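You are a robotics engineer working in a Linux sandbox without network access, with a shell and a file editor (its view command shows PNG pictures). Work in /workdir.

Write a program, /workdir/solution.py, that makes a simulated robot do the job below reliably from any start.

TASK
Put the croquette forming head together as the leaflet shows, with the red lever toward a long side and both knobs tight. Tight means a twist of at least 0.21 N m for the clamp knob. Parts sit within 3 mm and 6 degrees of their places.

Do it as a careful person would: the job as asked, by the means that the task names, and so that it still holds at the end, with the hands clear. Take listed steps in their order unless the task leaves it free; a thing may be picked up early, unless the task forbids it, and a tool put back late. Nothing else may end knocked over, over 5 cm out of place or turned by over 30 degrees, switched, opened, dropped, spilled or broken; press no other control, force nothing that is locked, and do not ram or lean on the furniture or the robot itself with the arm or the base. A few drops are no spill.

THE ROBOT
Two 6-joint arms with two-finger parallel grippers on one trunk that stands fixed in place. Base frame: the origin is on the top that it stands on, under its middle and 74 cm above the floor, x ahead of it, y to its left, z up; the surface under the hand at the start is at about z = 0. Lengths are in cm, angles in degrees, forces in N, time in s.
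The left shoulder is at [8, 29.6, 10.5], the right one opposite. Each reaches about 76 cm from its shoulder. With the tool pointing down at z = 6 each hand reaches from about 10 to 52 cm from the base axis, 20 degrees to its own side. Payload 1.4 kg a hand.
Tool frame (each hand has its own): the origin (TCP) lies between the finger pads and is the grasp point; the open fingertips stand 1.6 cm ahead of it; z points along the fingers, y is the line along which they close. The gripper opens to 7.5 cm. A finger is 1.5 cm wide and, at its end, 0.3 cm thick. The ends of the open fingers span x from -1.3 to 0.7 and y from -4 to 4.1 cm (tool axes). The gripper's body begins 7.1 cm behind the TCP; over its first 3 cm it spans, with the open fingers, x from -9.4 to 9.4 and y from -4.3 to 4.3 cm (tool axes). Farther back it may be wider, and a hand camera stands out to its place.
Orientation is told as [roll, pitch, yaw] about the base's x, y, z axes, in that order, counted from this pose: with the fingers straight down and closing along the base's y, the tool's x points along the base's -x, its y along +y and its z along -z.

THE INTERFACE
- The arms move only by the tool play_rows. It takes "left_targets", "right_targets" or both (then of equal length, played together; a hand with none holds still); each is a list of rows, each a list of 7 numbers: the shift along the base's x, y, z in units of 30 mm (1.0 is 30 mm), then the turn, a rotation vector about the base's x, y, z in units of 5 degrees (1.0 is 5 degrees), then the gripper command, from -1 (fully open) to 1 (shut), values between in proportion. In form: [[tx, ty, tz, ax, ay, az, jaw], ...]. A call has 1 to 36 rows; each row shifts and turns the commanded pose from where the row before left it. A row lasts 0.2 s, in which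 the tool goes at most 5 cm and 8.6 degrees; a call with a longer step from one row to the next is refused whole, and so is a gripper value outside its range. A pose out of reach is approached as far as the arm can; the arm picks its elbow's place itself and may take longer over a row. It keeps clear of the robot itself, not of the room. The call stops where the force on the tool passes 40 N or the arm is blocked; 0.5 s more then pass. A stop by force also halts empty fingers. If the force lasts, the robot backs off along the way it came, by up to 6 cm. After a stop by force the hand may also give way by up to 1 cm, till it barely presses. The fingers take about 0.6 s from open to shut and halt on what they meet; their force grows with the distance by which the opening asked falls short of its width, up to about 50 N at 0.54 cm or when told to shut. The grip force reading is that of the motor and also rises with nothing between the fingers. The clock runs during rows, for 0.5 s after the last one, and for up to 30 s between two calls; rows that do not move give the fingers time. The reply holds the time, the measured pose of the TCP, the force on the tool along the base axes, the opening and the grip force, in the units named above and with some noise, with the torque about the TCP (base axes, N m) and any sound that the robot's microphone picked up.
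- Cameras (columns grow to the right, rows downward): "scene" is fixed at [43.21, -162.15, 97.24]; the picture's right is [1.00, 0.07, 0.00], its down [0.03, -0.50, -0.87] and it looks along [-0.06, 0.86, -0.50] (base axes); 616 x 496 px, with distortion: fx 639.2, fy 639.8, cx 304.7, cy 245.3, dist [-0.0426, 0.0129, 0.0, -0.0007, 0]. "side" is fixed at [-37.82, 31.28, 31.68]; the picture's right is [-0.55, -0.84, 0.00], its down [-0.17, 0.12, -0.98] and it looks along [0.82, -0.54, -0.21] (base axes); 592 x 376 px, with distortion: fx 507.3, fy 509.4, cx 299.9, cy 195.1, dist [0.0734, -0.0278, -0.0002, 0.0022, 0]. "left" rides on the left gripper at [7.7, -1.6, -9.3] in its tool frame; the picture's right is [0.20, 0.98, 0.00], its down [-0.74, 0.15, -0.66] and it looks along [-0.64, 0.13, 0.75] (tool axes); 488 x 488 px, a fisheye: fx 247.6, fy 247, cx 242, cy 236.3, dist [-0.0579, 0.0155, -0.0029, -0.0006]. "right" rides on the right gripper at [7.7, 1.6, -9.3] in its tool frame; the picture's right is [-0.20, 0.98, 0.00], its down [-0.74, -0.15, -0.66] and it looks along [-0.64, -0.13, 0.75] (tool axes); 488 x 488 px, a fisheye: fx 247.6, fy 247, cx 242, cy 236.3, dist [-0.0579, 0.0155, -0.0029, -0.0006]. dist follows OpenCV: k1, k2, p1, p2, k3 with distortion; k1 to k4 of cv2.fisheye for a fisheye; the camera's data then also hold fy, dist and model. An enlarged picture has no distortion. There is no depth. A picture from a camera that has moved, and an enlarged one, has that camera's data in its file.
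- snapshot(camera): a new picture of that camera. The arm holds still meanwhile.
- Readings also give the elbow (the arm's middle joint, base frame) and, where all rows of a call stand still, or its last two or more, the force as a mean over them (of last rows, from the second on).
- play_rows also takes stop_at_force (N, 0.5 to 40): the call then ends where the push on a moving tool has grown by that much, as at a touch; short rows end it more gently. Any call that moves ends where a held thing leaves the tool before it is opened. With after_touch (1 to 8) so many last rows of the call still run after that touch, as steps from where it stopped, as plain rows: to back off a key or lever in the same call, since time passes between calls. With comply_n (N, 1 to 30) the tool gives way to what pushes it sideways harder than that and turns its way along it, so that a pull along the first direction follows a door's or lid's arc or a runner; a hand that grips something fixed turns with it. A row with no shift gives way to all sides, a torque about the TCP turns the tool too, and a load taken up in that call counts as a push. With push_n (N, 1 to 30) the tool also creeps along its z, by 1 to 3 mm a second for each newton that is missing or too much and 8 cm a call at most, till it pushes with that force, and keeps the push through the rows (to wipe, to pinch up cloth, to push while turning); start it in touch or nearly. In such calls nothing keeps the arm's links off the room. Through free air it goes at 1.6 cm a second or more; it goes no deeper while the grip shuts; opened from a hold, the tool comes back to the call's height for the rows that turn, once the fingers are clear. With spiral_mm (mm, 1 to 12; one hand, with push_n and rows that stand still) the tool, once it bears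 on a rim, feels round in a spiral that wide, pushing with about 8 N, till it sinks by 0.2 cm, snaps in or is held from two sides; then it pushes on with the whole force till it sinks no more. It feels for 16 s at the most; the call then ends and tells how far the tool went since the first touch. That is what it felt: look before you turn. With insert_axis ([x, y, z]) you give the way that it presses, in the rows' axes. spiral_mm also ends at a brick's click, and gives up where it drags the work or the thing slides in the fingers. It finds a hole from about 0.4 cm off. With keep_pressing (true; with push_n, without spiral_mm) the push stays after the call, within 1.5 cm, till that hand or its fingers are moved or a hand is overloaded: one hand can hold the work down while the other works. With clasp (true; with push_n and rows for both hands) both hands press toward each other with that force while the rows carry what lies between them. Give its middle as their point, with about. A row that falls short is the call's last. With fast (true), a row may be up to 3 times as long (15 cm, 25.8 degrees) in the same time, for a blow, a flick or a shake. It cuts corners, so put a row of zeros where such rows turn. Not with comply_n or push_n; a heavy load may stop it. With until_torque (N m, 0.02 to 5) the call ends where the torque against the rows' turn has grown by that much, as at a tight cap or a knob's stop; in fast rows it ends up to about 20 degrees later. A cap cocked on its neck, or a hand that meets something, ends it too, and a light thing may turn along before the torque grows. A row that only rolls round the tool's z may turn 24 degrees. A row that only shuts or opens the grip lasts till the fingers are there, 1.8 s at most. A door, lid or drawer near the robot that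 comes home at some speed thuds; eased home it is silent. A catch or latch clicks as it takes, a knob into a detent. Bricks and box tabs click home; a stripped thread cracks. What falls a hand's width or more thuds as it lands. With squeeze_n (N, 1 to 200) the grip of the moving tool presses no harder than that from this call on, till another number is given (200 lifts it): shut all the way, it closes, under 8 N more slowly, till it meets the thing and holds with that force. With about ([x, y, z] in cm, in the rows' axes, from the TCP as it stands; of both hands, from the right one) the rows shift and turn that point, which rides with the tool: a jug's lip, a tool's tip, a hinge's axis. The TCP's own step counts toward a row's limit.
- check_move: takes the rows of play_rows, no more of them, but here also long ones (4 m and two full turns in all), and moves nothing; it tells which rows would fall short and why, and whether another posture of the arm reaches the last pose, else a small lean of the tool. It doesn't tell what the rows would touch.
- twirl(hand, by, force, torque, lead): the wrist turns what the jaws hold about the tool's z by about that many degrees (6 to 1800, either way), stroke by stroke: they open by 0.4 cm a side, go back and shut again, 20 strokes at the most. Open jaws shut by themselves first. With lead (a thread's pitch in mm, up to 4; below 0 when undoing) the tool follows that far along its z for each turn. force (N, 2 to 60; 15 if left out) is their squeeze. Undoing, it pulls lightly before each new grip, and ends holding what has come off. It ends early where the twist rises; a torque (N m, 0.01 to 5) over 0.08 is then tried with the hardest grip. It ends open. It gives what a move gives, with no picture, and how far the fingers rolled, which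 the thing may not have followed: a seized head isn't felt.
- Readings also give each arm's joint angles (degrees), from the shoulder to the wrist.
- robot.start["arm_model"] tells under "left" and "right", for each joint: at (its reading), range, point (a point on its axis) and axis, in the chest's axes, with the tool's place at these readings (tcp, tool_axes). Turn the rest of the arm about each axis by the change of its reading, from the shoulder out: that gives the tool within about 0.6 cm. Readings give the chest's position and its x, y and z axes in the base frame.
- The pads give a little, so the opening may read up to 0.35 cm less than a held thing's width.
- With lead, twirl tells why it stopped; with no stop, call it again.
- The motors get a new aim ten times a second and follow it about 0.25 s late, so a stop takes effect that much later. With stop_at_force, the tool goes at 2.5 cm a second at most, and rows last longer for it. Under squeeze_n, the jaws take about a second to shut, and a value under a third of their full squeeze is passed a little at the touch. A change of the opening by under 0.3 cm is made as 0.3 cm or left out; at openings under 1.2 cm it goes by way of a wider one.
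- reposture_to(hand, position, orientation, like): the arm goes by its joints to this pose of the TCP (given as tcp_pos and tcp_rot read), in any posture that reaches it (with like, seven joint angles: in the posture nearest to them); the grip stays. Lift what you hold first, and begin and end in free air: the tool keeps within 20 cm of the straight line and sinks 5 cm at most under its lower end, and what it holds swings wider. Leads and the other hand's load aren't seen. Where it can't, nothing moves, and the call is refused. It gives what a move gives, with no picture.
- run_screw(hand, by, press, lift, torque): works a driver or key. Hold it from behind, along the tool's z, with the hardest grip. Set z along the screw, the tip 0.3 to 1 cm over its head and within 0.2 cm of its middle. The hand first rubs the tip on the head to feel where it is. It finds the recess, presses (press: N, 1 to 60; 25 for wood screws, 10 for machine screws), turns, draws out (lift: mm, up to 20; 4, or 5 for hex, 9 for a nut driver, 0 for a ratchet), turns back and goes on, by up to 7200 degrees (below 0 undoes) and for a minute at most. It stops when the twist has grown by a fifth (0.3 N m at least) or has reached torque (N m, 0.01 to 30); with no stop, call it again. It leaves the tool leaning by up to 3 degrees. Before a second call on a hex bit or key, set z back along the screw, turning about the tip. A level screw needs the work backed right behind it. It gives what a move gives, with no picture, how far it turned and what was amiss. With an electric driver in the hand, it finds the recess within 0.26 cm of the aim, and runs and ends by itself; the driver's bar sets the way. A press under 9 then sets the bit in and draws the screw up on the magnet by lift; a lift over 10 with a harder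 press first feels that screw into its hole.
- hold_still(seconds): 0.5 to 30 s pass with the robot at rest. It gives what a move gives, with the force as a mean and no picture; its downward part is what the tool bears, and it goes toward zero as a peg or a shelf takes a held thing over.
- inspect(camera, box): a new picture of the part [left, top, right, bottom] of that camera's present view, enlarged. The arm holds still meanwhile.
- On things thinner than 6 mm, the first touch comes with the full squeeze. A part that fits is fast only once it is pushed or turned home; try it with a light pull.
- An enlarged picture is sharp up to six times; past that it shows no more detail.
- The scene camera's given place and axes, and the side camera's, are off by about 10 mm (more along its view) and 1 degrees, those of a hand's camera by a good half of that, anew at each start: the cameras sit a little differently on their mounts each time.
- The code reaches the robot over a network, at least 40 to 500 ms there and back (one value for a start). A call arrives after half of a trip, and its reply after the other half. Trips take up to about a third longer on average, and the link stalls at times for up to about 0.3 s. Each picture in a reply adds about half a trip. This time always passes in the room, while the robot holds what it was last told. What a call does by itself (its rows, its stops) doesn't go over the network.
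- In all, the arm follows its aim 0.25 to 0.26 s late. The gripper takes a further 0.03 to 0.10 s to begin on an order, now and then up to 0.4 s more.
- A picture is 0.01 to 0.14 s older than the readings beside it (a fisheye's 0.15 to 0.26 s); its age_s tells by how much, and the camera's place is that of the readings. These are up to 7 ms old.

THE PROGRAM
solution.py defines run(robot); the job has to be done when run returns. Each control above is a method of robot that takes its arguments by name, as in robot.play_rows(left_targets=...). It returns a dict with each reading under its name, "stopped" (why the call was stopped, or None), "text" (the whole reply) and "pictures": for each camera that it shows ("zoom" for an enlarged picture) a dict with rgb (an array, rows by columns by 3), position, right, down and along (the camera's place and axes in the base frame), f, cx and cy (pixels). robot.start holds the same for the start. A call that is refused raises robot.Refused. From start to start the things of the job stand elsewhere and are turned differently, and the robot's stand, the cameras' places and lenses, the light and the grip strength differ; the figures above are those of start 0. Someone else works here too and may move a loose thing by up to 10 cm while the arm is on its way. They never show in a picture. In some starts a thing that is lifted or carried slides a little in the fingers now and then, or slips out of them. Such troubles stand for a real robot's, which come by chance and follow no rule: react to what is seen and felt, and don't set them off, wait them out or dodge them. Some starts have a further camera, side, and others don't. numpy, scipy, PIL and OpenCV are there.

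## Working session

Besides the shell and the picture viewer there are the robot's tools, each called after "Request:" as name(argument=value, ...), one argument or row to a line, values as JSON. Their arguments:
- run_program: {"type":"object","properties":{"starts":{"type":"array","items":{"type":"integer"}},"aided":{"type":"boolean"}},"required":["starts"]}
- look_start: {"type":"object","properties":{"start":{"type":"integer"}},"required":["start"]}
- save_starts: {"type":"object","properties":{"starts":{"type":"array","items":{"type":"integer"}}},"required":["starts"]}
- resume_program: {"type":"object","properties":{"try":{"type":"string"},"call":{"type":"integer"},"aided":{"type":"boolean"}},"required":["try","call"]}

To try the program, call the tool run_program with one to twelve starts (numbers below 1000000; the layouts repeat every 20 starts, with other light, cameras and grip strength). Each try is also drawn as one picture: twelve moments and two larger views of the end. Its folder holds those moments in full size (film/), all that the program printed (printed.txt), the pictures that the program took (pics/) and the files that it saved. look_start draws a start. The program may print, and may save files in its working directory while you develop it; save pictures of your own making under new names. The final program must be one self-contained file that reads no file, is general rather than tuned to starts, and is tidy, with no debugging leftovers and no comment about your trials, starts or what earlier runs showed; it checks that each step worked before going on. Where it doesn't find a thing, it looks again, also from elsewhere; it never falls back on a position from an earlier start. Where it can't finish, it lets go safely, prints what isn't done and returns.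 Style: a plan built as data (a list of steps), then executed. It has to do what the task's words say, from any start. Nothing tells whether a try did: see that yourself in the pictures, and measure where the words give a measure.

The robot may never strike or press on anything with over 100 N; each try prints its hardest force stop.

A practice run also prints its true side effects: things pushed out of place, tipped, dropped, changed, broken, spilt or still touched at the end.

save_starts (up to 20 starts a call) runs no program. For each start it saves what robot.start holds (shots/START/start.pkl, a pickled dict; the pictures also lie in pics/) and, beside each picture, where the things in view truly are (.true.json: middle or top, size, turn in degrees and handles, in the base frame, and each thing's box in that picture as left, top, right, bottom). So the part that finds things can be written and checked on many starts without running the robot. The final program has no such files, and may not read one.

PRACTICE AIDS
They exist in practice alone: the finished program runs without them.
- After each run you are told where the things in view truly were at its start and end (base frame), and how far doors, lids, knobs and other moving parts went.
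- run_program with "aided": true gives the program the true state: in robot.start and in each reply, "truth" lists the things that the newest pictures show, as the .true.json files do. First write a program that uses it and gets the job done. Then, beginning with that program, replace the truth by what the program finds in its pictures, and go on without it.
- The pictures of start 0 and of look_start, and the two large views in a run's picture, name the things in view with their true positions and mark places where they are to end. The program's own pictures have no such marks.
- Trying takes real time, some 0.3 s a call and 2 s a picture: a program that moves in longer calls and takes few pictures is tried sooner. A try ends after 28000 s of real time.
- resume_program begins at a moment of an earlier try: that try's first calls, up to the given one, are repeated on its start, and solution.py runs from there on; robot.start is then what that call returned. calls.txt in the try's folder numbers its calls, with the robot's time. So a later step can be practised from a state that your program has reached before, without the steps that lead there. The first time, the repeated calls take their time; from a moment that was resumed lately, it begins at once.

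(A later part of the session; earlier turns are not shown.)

```bash
cd /workdir; cp solution.py /tmp/solution_final_v1.py; sed -n 900,1500p solution.py
```

```text
             for A, B in zip(poses[:-1], poses[1:])]
    ends = np.r_[0, np.cumsum(steps)]
    if ends[-1] < 1e-6:
        return poses[-1:]
    n = int(np.ceil(ends[-1] + 1.2))
    shares = np.minimum(1.0, 0.4 * np.minimum(np.arange(n) + 1, n - np.arange(n)))
    places = np.interp(np.cumsum(shares) / shares.sum() * ends[-1], ends, np.arange(len(ends)))
    legs = np.minimum(places.astype(int), len(poses) - 2)
    return [between(poses[i], poses[i + 1], at - i) for i, at in zip(legs, places)]


class Arm:
    """The right arm with its camera.

    Poses are the readings as corrected by the joints' offsets. They fit the pictures, but all lie beside the base
    frame by the same small shift, which matters only for how far the arm reaches.
    """

    SHAKE = np.radians([1.0, 1.0, -1.0, 1.0, 1.0, 1.0])
    HEADROOM, ELBOWROOM, EASY_ELBOW = 3.2, 2.0, 44.0
    # The trim is how far the command lies beyond the aim (cm and radians), to make up for sag and friction.
    LEAST_TRIM, MOST_TRIM = np.array([[-1.3, -1.3, -0.8, -0.1, -0.1, -0.1], [1.3, 1.3, 1.6, 0.1, 0.1, 0.1]])

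    def __init__(self, robot):
        self.robot, self.reply = robot, robot.start
        self.chain = Chain(robot.start, "right")
        self.aim, self.trim = self.read(), np.zeros(6)
        self.lens = View(robot.start["pictures"]["right"])
        self.given_mount = inv(self.aim) @ self.lens.read
        self.mount, self.offsets, self.shift = self.given_mount, np.zeros(6), np.zeros(3)
        self.asked = FULL_OPENING
        self.stands = Relief([(stands_shape(self.chain.base), np.eye(4))])

    def read(self):
        return read_pose(self.reply, "right")

    def true(self, read):
        return self.chain.forward(self.chain.inverse(read) + self.offsets)

    def tool(self):
        return self.true(self.read())

    def goal(self):
        return self.true(self.aim)

    def opening(self):
        return self.reply["right_grip_width"]

    def joints(self, T):
        return self.chain.inverse(T) - self.offsets

    def postures(self, T):
        """The joints' angles at T, as they read and as they are."""
        return np.array([self.joints(T), self.chain.inverse(pose(p=self.shift) @ T)])

    def margin(self, T):
        return self.chain.margins(self.postures(T)).min()

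    def reaches(self, T):
        """Whether the arm gets to T, however the hand may have to roll."""
        return self.chain.margins(self.postures(T))[:, :5].min() > 1.5

    def stretch(self, T):
        """Degrees by which the elbow is too straight; there the joints' friction reads as a great force."""
        return max(0.0, self.EASY_ELBOW - np.degrees(self.postures(T)[:, 2].min()))

    def polar(self, p):
        """Azimuth and distance of a point from the arm's base."""
        x, y = p[:2] - self.chain.base[:2]
        return np.degrees(np.arctan2(y, x)), np.hypot(x, y)

    def station(self, azimuth, radius, z, lean=0.0, spin=0.0):
        T = tool_pose(self.chain.base + np.r_[polar(radius, azimuth), z], azimuth, lean)
        return T @ pose(about_z(-spin))

    def easiest(self, poses):
        """The first of the poses that the arm takes with ease, or else the one that strains it least."""
        strains = []
        for T in poses:
            strains.append((self.stretch(T) if self.reaches(T) else np.inf, T))
            if strains[-1][0] < 4:
                break
        return min(strains, key=lambda strain: strain[0])[1]

    def within_reach(self, T):
        """T, leaned outward as far as it takes to reach it."""
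        across = about_z(self.polar(T[:3, 3])[0])[:, 1]
        T = self.easiest(pose(turn(-np.radians(lean) * across) @ T[:3, :3], T[:3, 3]) for lean in range(40))
        if not self.reaches(T):
            raise Unreachable
        return T

    def above(self, T, rise, sway=0.5):
        """T raised, and drawn in toward the arm's base by up to sway times the rise if that is easier."""
        inward = np.r_[polar(-rise, self.polar(T[:3, 3])[0]), 0]
        return self.easiest(pose(p=rise * UP + share * inward) @ T for share in np.arange(0, sway + 0.01, 0.1))

    def call(self, control, **arguments):
        try:
            return getattr(self.robot, control)(**arguments)
        except self.robot.Refused as refusal:
            raise Trouble(f"the robot refused a call ({refusal})") from None

    def play_joints(self, path, **options):
        if self.chain.margins(path[-1]).min() < -3:
            raise Unreachable
        poses = [self.aim] + [self.chain.forward(q) for q in path]
        rows = rows_along(poses, np.clip(1 - 2 * self.asked / FULL_OPENING, -1, 1))
        for i in range(0, len(rows), 36):
            self.reply = self.call("play_rows", right_targets=rows[i:i + 36], **options)
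            self.aim = poses[min(i + 36, len(rows))]
            if self.reply["stopped"] or "out of reach" in self.reply["text"]:
                self.aim, self.trim = self.read(), np.zeros(6)
                raise Halted(f"the arm stopped ({self.reply['stopped'] or 'it fell short'})")

    def play(self, poses, **options):
        self.play_joints([self.joints(T) for T in poses], **options)

    def move(self, T, speed=1.0):
        self.play(paced([self.goal(), T], speed) + [T])

    def grip(self, opening, **options):
        self.asked = opening
        self.play([self.goal()], **options)

    def shake(self, T, size=0.9):
        """Joint angles for a fading shake about T, which takes the friction out of the joints."""
        return [self.joints(T) + self.SHAKE * s * (-1) ** k for k, s in enumerate(np.linspace(size, 0, 10))]

    def settle(self, T, drop=0.0):
        """Come to rest at T, from drop above it."""
        above = self.above(T, drop)
        path = [self.joints(P) for P in paced([self.goal(), above], 1.0)] + self.shake(above)
        self.play_joints(path + [self.joints(P) for P in paced([above, T, T], 0.3) + [T]])
        short = np.r_[(self.aim - self.read())[:3, 3], gap(self.read(), self.aim)[3:]]
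        more = np.clip(self.trim + 0.6 * short, self.LEAST_TRIM, self.MOST_TRIM) - self.trim
        self.aim, self.trim = pose(p=-more[:3]) @ self.aim @ pose(turn(-more[3:])), self.trim + more

    def lower(self, T):
        """Go down to T in stages, each from where the hand has really got to; gives the height still missing."""
        self.move(raised(T, 0.6), 0.6)
        for _ in range(2):
            short = self.tool()[2, 3] - T[2, 3]
            if short > 0.1:
                self.move(raised(self.goal(), -min(short, 0.9)), 0.3)
        return self.tool()[2, 3] - T[2, 3]

    def touch_down(self, most):
        """Go down step by step until the hand stays behind its aim, then ease off."""
        top, height = self.goal(), self.tool()[2, 3]
        for depth in np.arange(0.4, most, 0.4):
            self.move(raised(top, -depth), 0.3)
            lag = depth - height + self.tool()[2, 3]
            if lag > 0.6:
                self.move(raised(top, lag - depth - 0.25))
                return

    def lift(self, rise):
        self.move(self.within_reach(self.above(self.goal(), rise)), 0.8)

    def twist(self):
        """The torque (N m) that resists a clockwise turn of the hand."""
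        return self.reply["right_ft_torque"][2]

    def route(self, stops, relief, points):
        """Poses along the joints' way through the stops, each high enough to clear everything."""
        poses = []
        for a, b in zip(stops[:-1], stops[1:]):
            n = 2 + int(np.degrees(np.abs((b - a) * [2, 1, 1, 1, 1, 0.7]).max()) / 3)
            poses += [self.chain.forward(q + self.offsets) for q in np.linspace(a, b, n)]
        lifts = np.zeros(len(poses))
        for _ in range(3):
            lack = np.array([self.HEADROOM - relief.clearance(apply(T, points), self.ELBOWROOM) for T in poses]).clip(0)
            apart = np.abs(np.arange(len(lack)) - np.arange(len(lack))[:, None])
            lack = (lack - 0.4 * (apart - 1).clip(0)).max(1)
            lifts += lack
            if lifts.max() > 15:
                return None
            if lack.max() < 0.1:
                break
            try:
                poses = [self.within_reach(raised(T, lift)) for T, lift in zip(poses, lack)]
            except Unreachable:
                return None
        return poses if all(self.stands.clearance(apply(T, points), 0.0) > 0 for T in poses) else None

    def travel(self, T, relief, opening, load=np.zeros((0, 3))):
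        """Go up, set the fingers, go across and down to T; load holds points on what is carried (tool frame)."""
        points = np.vstack([hand_points(round(max(opening, self.opening()), 1)), load])
        a, b = self.joints(self.goal()), self.joints(T)
        hub = self.joints(self.station(20, 28, 12))[:5]
        for stops in ([a, b], [a, np.r_[hub, a[5]], np.r_[hub, b[5]], b]):
            way = self.route(stops, relief, points)
            if way:
                path = paced([self.goal(), way[0]], 1.5) + way[:1]
                if opening != self.asked:
                    self.play(path)
                    path, self.asked = [], opening
                self.play(path + paced(way, 3.0) + way[-1:] + paced([way[-1], T], 1.5) + [T])
                return
        raise Unreachable

    def look(self, box=None):
        """A picture from the hand's camera: the whole, or the part box enlarged."""
        if box is None:
            view = View(self.call("snapshot", camera="right")["pictures"]["right"])
        else:
            view = View(self.call("inspect", camera="right", box=[int(v) for v in box])["pictures"]["zoom"])
        view.joints, view.opening = self.chain.inverse(self.read()), self.opening()
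        return self.place_camera(view)

    def look_at(self, points, least=120):
        """An enlarged picture of the points (base frame), as far as they lie well within the lens's circle."""
        uv = self.lens.project(apply(inv(self.tool() @ self.mount), points))
        centre = np.array([self.lens.cx, self.lens.cy])
        inner = np.linalg.norm(uv - centre, axis=1) < 175
        uv = uv[inner] if inner.any() else centre[None]
        middle, half = (uv.min(0) + uv.max(0)) / 2, max(np.ptp(uv, axis=0).max() + 36, least) / 2
        while np.hypot(*(np.abs(middle - centre) + half)) > 215:
            middle, half = middle + 0.02 * (centre - middle), 0.98 * half
        return self.look(np.r_[middle - half, middle + half])

    def place_camera(self, view):
        view.tool = self.chain.forward(view.joints + self.offsets)
        view.T = view.tool @ self.mount
        view.hidden = [(gripper_shape(view.opening), inv(self.mount))]
        return view

    def calibrate(self, sightings, fingers, plate):
        """Fit the joints' offsets and the camera's mount to sightings of the plate and of the fingers."""
        def weights(fit, floor):
            doubt = np.linalg.inv(fit.info + 1e-3 * np.eye(6)) + np.diag(np.square(floor))
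            return np.linalg.cholesky(np.linalg.inv(doubt)).T

        plate_weights = [weights(fit, [0.12, 0.12, 0.12, 0.004, 0.004, 0.004]) for _, fit in sightings]
        finger_weights = [weights(fit, [0.01, 0.01, 0.01, 0.002, 0.002, 0.002]) for fit in fingers]

        def misses(x):
            mount, placed = nudge(self.given_mount, x[6:12]), plate @ flat(*x[12:])
            parts = [x[:6] / np.radians([1, 3, 3, 3, 3, 3]), x[6:9] / 0.5, x[9:12] / 0.01]
            parts += [W @ gap(fit.X, inv(mount)) for fit, W in zip(fingers, finger_weights)]
            parts += [W @ gap(fit.X, inv(self.chain.forward(q + x[:6]) @ mount) @ placed)
                      for (q, fit), W in zip(sightings, plate_weights)]
            return np.concatenate(parts)

        x = np.zeros(15)
        for loss in ("soft_l1", "cauchy"):
            x = least_squares(misses, x, loss=loss, f_scale=2.0, x_scale="jac").x
        self.offsets, self.mount = x[:6], nudge(self.given_mount, x[6:12])
        over_plate = self.station(*self.polar(plate[:3, 3]), 5)
        self.shift = (over_plate - self.true(over_plate))[:3, 3] * (1, 1, 0)
        return plate @ flat(*x[12:])


def park_left_arm(robot):
    """Swing the left arm out to its own side, where it is in nobody's way."""
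    chain = Chain(robot.start, "left")
    start = read_pose(robot.start, "left")
    x, y, _ = start[:3, 3] - chain.base
    azimuths = np.linspace(np.degrees(np.arctan2(y, x)), 90, 12)
    way = [start] + [tool_pose(chain.base + np.r_[polar(17, a), 14], a) for a in azimuths]
    way.append(tool_pose(chain.base + (0, 32, 15), 90))
    robot.play_rows(left_targets=rows_along([start] + paced(way, 2.5), -1.0))


# ---------------------------------------------------------------- the map of the table

COUNTS = {"plate": 1, "ring": 1, "bridge": 1, "jaw": 6, "nozzle": 1, "knob": 2, "tube": 1, "sleeve": 2}
TALLEST_PART = 4.5
Evidence = namedtuple("Evidence", "weight share T")


class Part:
    """A thing on the table; once it is fitted, seat is its place in the plate's frame."""

    def __init__(self, kind, T):
        self.kind, self.shape, self.T, self.seat = kind, SHAPES[kind], T, None

    def middle(self):
        return apply(self.T, middle_of(self.kind))

    def points(self):
        return apply(self.T, self.shape.points)


def is_free(relief, kind, T):
    """Whether next to nothing else stands where the part would."""
    inner = middle_of(kind) + 0.8 * (SHAPES[kind].points[::8] - middle_of(kind))
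    return np.mean(relief.under(apply(T, inner), 0.0) > 0.1) < 0.1


def same_place(kind, A, B):
    near = np.linalg.norm(apply(A, middle_of(kind)) - apply(B, middle_of(kind))) < 0.8 and A[:3, 2] @ B[:3, 2] > 0.98
    return near and (kind not in PERIODS or abs(wrap(yaw_of(A) - yaw_of(B), PERIODS[kind])) < 10)


class Bench:
    """What stands where; used holds points at which there is known to be table."""

    def __init__(self, base):
        self.fixtures, self.parts = [(stands_shape(base), np.eye(4))], []
        self.used, self.struck, self.bad_grasps = [], [], []

    @property
    def plate(self):
        return self.of("plate")[0]

    def of(self, kind):
        return [p for p in self.parts if p.kind == kind]

    def loose(self, kind):
        return [p for p in self.of(kind) if p.seat is None]

    def fitted(self):
        return [p for p in self.parts if p.seat is not None and p.kind != "plate"]

    def missing(self):
        return [kind for kind, count in COUNTS.items() if len(self.of(kind)) < count]

    def bodies(self, *without):
        return self.fixtures + [(p.shape, p.T) for p in self.parts if p not in without]

    def relief(self, *without):
        return Relief(self.bodies(*without))

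    def skyline(self, carried=None):
        """What the hand has to pass over: the known things, and any part that could stand anywhere."""
        return Relief(self.bodies(carried)[1:], TALLEST_PART if self.parts else STUD_TOP - 1.5)

    def add(self, kind, T):
        part = Part(kind, T)
        part.seat = np.eye(4) if kind == "plate" else None
        self.parts.append(part)
        self.used.append(part.points()[::10, :2])
        return part

    def forget(self, part):
        self.parts = [p for p in self.parts if p is not part]
        self.struck.append(part)

    def strikes(self, kind, T):
        """How often such a part has been struck off the map at that place."""
        return sum(p.kind == kind and same_place(kind, p.T, T) for p in self.struck)

    def put_plate(self, T):
        for part in self.parts:
            if part.seat is not None:
                part.T = laid_flat("plate", T) @ part.seat

    def sight_assembly(self, view, without=None):
        """The plate's frame as the picture shows it, going by the plate and all that is fitted to it."""
        fixed = [self.plate] + [p for p in self.fitted() if p is not without]
        fit = seek(view, [(p.shape, p.seat) for p in fixed], self.plate.T, CALIBRATED, self.bodies(*fixed))
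        if fit.share < 0.4:
            raise Trouble("the base plate is not where it was")
        self.put_plate(fit.X)
        return fit.X

    def sight_guides(self, view, kind):
        """The plate's frame, going in the end only by the parts of one kind, which are to guide the next."""
        frame, eye = self.sight_assembly(view), inv(view.T)
        guides = [p for p in self.of(kind) if p.seat is not None]
        others = [(p.shape, eye @ (p.T if p.seat is None else frame @ p.seat)) for p in self.parts if p not in guides]
        spread = [0.1, 0.1, 0.02, 0.001, 0.001, 0.01]
        return view.T @ fit_edges(view, [(p.shape, p.seat) for p in guides], eye @ frame, spread, others, reach=8).X

    def evidence(self, views, kind, T, *without):
        """How much the pictures show of the place T, how well they agree that such a part is there, and its pose."""
        votes, bodies, enough = [], self.bodies(*without), min(450, 0.3 * len(SHAPES[kind].points))
        for view in views:
            distance = np.linalg.norm(apply(T, middle_of(kind)) - view.T[:3, 3])
            if distance < 42:
                fit = fit_part(view, kind, T, others=bodies, reach=max(6, 200 / distance))
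                votes.append((min(1.0, (25 / distance) ** 2) * min(1.0, fit.count / enough) ** 2, fit))
        weight = sum(w for w, _ in votes)
        if weight == 0:
            return Evidence(0.0, 0.0, T)
        best = max(votes, key=lambda v: v[0] * v[1].share)[1]
        return Evidence(weight, sum(w * fit.share for w, fit in votes) / weight, laid_flat(kind, best.X))

    def review(self, views):
        """Strike those loose parts off the map that the pictures show to be gone; tells whether there were any."""
        looked = [(p, self.evidence(views, p.kind, p.T, p)) for p in self.parts if p.seat is None]
        gone = [part for part, seen in looked if seen.weight > 0.7 and seen.share < 0.33]
        for part in gone:
            self.forget(part)
        return bool(gone)

    def detect(self, views, least, fallen_too):
        """Add those of the missing parts that the pictures show with at least so much support."""
        guesses = {kind: [] for kind in self.missing()}
        for overhead in map(Overhead, views if guesses else []):
            for kind in guesses:
                for tilt in tilts_of(kind) if fallen_too else [0]:
                    guesses[kind] += overhead.matches(kind, 10 if 0 < tilt < 180 else COUNTS[kind] + 4, tilt)
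        for kind in guesses:
            relief, candidates = self.relief(), []
            for _, T in sorted(guesses[kind], key=lambda m: -m[0]):
                if is_free(relief, kind, T) and not any(same_place(kind, T, U) for _, U in candidates):
                    seen = self.evidence(views, kind, T)
                    candidates.append((seen.share * seen.weight / (seen.weight + 0.2), seen.T))
            for support, T in sorted(candidates, key=lambda c: 0.1 * self.strikes(kind, c[1]) - c[0]):
                if support > least and kind in self.missing() and is_free(self.relief(), kind, T):
                    self.add(kind, T)


# ---------------------------------------------------------------- choosing grasps

# ways: where the fingertips go and how the hand is turned (part frame); twins: turns that leave the part alike;
# rise: how far above its grasp the hand is clear of the part; leans: how the fingers may lean against the part's axis;
# safe_lean: beyond it the fingers tend to ride off the part; askew: by how many degrees it may tilt as it is put down.
LEANS = (0, 7, 14, 20, 26, 32, 38, 42, 45, 47, 49, 51, -12, -24)
Grip = namedtuple("Grip", "ways width twins rise leans safe_lean askew", defaults=[LEANS, 180, 0])
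ALL_ROUND = range(0, 360, 5)
GRIPS = {
    "jaw": Grip([((PEG[0], PEG[1], 1.6), yaw) for yaw in range(0, 360, 15)], 1.2, [0], 2.3),
    "ring": Grip([((*polar(3.47, a), 0.03), a + side) for a in range(-45, 226, 15) for side in (90, -90)],
                 4.2, [0], 1.6, safe_lean=20),
    "bridge": Grip([((0, 0, 0.12), 0)], 5.5, [0, 180], 1.8),
    "sleeve": Grip([((0, 0, 1.7), 0)], 1.8, ALL_ROUND, 2.4),
    "knob": Grip([((0, 0, 0.6), 0), ((0, 0, 1.15), 0)], 2.9, ALL_ROUND, 2.2),
    "nozzle": Grip([((0, 0, 1.8), 0)], 4.0, ALL_ROUND, 2.5),
    "tube": Grip([((0, 0, 3.3), 0)], 2.4, ALL_ROUND, 2.1),
}
# Good for moving a part nearer, but not firm enough for fitting it.
SPARE_GRIPS = {"ring": [Grip([((0, -LEVER, 1.0), yaw) for yaw in range(0, 360, 15)], 1.8, [0], 3.2)]}
# For parts that have fallen over; a hand that leans by RIGHTING_LEAN against one clears the table before and after.
RIGHTING_LEAN, LAID_ASKEW = -43, 20
SIDE_LEANS = (-90, 90, -70, 110, -60, 60, 57, 55, 125, 135, -46, RIGHTING_LEAN, -41, -131, -135)
SIDE_HEIGHTS = {"sleeve": [2.0], "knob": [0.95, 0.35], "nozzle": [1.8], "tube": [3.2, 2.95]}
SIDE_GRIPS = {
    kind: Grip([((0, 0, z), 180) for z in heights], GRIPS[kind].width, range(0, 360, 15), 3.0, SIDE_LEANS, askew=6)
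    for kind, heights in SIDE_HEIGHTS.items()
}
GRIP_POINT = np.array([-0.1, 0.0, FINGER_TIP])
STEEPEST_FITTING = 26
PICK_GAP, RELEASE_GAP = 1.7, 0.8
BAD_GRASP = np.array([0.2, 0.2, 0.2, 0.8])
ROLLS = (0, 14, -14, 22, -22)
EASY_GRASP, DETOUR_COST = 3.0, 1.5
Grasp = namedtuple("Grasp", "cost part grip hand target")
NO_GRASP = Grasp(np.inf, None, None, None, None)


def hand_on(way, lean):
    """The tool's pose in the part's frame."""
    point, yaw = way
    slope = np.sin(np.radians(lean))
    return tool_pose(np.add(point, (*polar(0.5 * slope, yaw), 0.45 * abs(slope))), yaw, lean) @ pose(p=-GRIP_POINT)


def awkwardness(arm, relief, T, opening, rise, sway=0.0):
    """A cost for having the hand at T and up to rise above it; infinite where it cannot be."""
    top = T if arm.margin(T) <= 1.5 else arm.above(T, rise, sway)
    margin = min(arm.margin(T), arm.margin(top))
    if margin <= 1.5:
        return np.inf
    points = hand_points(round(opening, 1))
    points = apply(T, points) + (0.15 - 0.09 * (np.linalg.norm(points, axis=1) - 3.5).clip(0))[:, None] * UP
    if relief.clearance(points, 0.25) < 0:
        return np.inf
    tight = sum(cost for room, cost in ((0.5, 1.0), (1.0, 0.5), (1.75, 0.25)) if relief.clearance(points, room) < 0)
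    strain = 0.08 * max(0, 12 - margin) + 0.15 * max(arm.stretch(T), arm.stretch(top) - 4)
    return tight + strain + 0.3 * arm.joints(T)[5] ** 2 + 3 * abs(T[2, 1])


def screened(arm, relief, T, part):
    """The share of the part that other things hide from the camera when the hand is at T."""
    points = part.shape.points
    P = np.linspace(apply(part.T, points[::len(points) // 16]), apply(T, arm.mount[:3, 3]), 25)[1:].reshape(-1, 3)
    return (P[:, 2] < relief.under(P, 0.0)).reshape(24, -1).any(0).mean()


def crowding(bench, part, T):
    """A cost for how near the part, if put at T, would come to those that still lie about."""
    here = apply(T, part.shape.points[::10])[:, None, :2]
    gaps = [np.linalg.norm(here - other.points()[::10, :2], axis=2).min()
            for other in bench.parts if other.seat is None and other is not part]
    return sum(np.interp(room, (1.0, 2.5, 5.0), (6.0, 1.0, 0.0)) for room in gaps)


def pick_cost(arm, bench, relief, part, grip, T):
    if any(np.allclose(T, bad, rtol=0, atol=BAD_GRASP) for bad in bench.bad_grasps):
        return np.inf
    cost = awkwardness(arm, relief, T, grip.width + PICK_GAP, grip.rise, 0.5)
    return cost + 4 * screened(arm, relief, raised(T, grip.rise), part) ** 2 if cost < np.inf else cost


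def rolled(hand, roll):
    """The hand tipped sideways about its fingertips."""
    tips = pose(p=apply(hand, GRIP_POINT))
    return tips @ pose(turn(np.radians(roll) * unit(cross(hand[:3, 1], UP)))) @ inv(tips) @ hand


def best_grasp(arm, bench, parts, grip, targets, rise, steepest=180, roll=0):
    """The easiest way to take one of the parts to one of the target poses."""
    best, reliefs = NO_GRASP, [bench.relief(part) for part in parts]
    there = reliefs[0] if len(parts) == 1 else bench.relief()
    crowded = np.array([crowding(bench, parts[0], T) for T in targets], float)
    tilt = 90 * (1 - round(parts[0].T[2, 2]))
    for lean, way in product(grip.leans, grip.ways):
        slant = 0.03 * abs(abs(lean) - tilt) + 5 * (abs(lean) > grip.safe_lean)
        if slant >= best.cost or abs(lean) > steepest:
            continue
        turned, puts = ([flat(0, 0, twin) @ hand_on(way, lean - less) for twin in grip.twins]
                        for less in (0, np.sign(lean) * grip.askew))
        cost, part, G = min(((slant + pick_cost(arm, bench, relief, part, grip, part.T @ rolled(G, roll)), part, G)
                             for part, relief in zip(parts, reliefs) for G in turned), key=lambda pick: pick[0])
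        for (target, extra), put in product(zip(targets, crowded - crowded.min(initial=np.inf)), puts):
            if cost + extra < best.cost:
                total = cost + extra + awkwardness(arm, there, target @ put, grip.width + RELEASE_GAP, rise)
                if total < best.cost:
                    best = Grasp(total, part, grip, rolled(G, roll), target @ put @ inv(G))
    return best


def nearer_grasp(arm, bench, parts):
    """A way to move one of the parts to a free spot; the hand tips sideways only if it must."""
    best, kind = NO_GRASP, parts[0].kind
    for roll, grip, part in product(ROLLS, [GRIPS[kind], *SPARE_GRIPS.get(kind, [])], parts):
        if best.cost > EASY_GRASP:
            grasp = best_grasp(arm, bench, [part], grip, free_spots(arm, bench, part), grip.rise, roll=roll)
            best = min(best, grasp, key=lambda g: g.cost)
    return best


def righting_grasp(arm, bench, part):
    """A way to stand a fallen part up, or else to lay it where that can be done."""
    grip, relief, lying = SIDE_GRIPS[part.kind], bench.relief(part), free_spots(arm, bench, part, LYING[part.kind])
    hand = hand_on(grip.ways[0], RIGHTING_LEAN)
    handy = [T for T in lying if awkwardness(arm, relief, T @ hand, grip.width + PICK_GAP, grip.rise) < 1.0]
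    grasp = best_grasp(arm, bench, [part], grip, free_spots(arm, bench, part), grip.rise)
    if grasp.cost < 2 * EASY_GRASP:
        return grasp
    for spots, askew in product((handy, lying), (grip.askew, LAID_ASKEW)):
        grasp = best_grasp(arm, bench, [part], grip._replace(askew=askew), spots, grip.rise)
        if grasp is not NO_GRASP:
            break
    return grasp


def choose_grasp(arm, bench, parts, targets, rise):
    """The grasp to go on with, and whether it takes a part to a target or only to a better place."""
    standing = [part for part in parts if not has_fallen(part.T)]
    if not standing:
        return righting_grasp(arm, bench, parts[0]), False
    direct = best_grasp(arm, bench, standing, GRIPS[parts[0].kind], targets, rise, STEEPEST_FITTING)
    detour = nearer_grasp(arm, bench, standing) if direct.cost > EASY_GRASP else NO_GRASP
    return (detour, False) if detour.cost + DETOUR_COST < direct.cost else (direct, True)


def free_spots(arm, bench, part, tilt=0):
    """Poses on empty table, amid the places where parts have lain and within easy reach."""
    relief, spots = bench.relief(part), []
    known = cv2.convexHull(np.vstack(bench.used).astype(np.float32))
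    headings = (0, 110, 180, 250) if tilt else range(0, PERIODS.get(part.kind, 45), 45)
    for radius, azimuth, heading in product((28, 34, 40), range(-20, 80, 8), headings):
        x, y = arm.chain.base[:2] + polar(radius, azimuth)
        T = resting(part.kind, x, y, heading + (azimuth if tilt else 0), tilt)
        empty = relief.under(apply(T, part.shape.points[::6]), 2.5).max() < 0.05
        if empty and cv2.pointPolygonTest(known, (x, y), True) > 3:
            spots.append(T)
    return spots


STROKE_STEP, KNOB_OPENING = 10, 4.6


def best_stroke(arm, bench, knob):
    """Poses of the hand about the knob's foot, in clockwise order, for the longest stroke that the arm can make."""
    foot, relief, best = pose(p=knob.T[:3, 3]), bench.relief(knob), []
    azimuth, _ = arm.polar(knob.middle())

    def feasible(hand):
        return np.isfinite(awkwardness(arm, relief, raised(foot @ hand, -0.8), KNOB_OPENING, 1.5))

    for lean in (0, 7, 14, 20, 26, 32):
        hands = [hand_on(((0, 0, 0.7), azimuth + a), lean) for a in range(90, -91, -STROKE_STEP)]
        longest = max((list(span) for possible, span in groupby(hands, feasible) if possible), key=len, default=[])
        if len(longest) > len(best) + 2:
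            best = longest
    if len(best) < 5:
        raise Trouble("the hand cannot turn the knob")
    return best


# ---------------------------------------------------------------- the plan

# seats: where the part may end (plate frame); onto: the parts that guide it; depth: how far it goes down on them;
# bias: how far to one side it starts, to keep off its neighbours; ease: how much sooner its way down ends, so that it
# is not pressed onto parts that it could drag along.
Fitting = namedtuple("Fitting", "name kind seats onto depth bias ease", defaults=[(0, 0, 0), 0.0])
Screwing = namedtuple("Screwing", "name seat")
JAW_BIASES = [(0, 0, 0)] + [(0.03, 0.06, 0)] * 4 + [(0.07, 0.015, 0)]
JAW_LEVEL = PLATE_TOP + JAW_TOP
BRIDGE_LEVEL = PLATE_TOP + SLEEVE_TOP
KNOB_LEVEL = BRIDGE_LEVEL + BRIDGE_TOP
THREAD_LEVEL = KNOB_LEVEL + 0.78
NOZZLE_LEVEL = KNOB_LEVEL - SPIGOT
STUDS = (("first", -STUD_X), ("second", STUD_X))
PLAN = [
```

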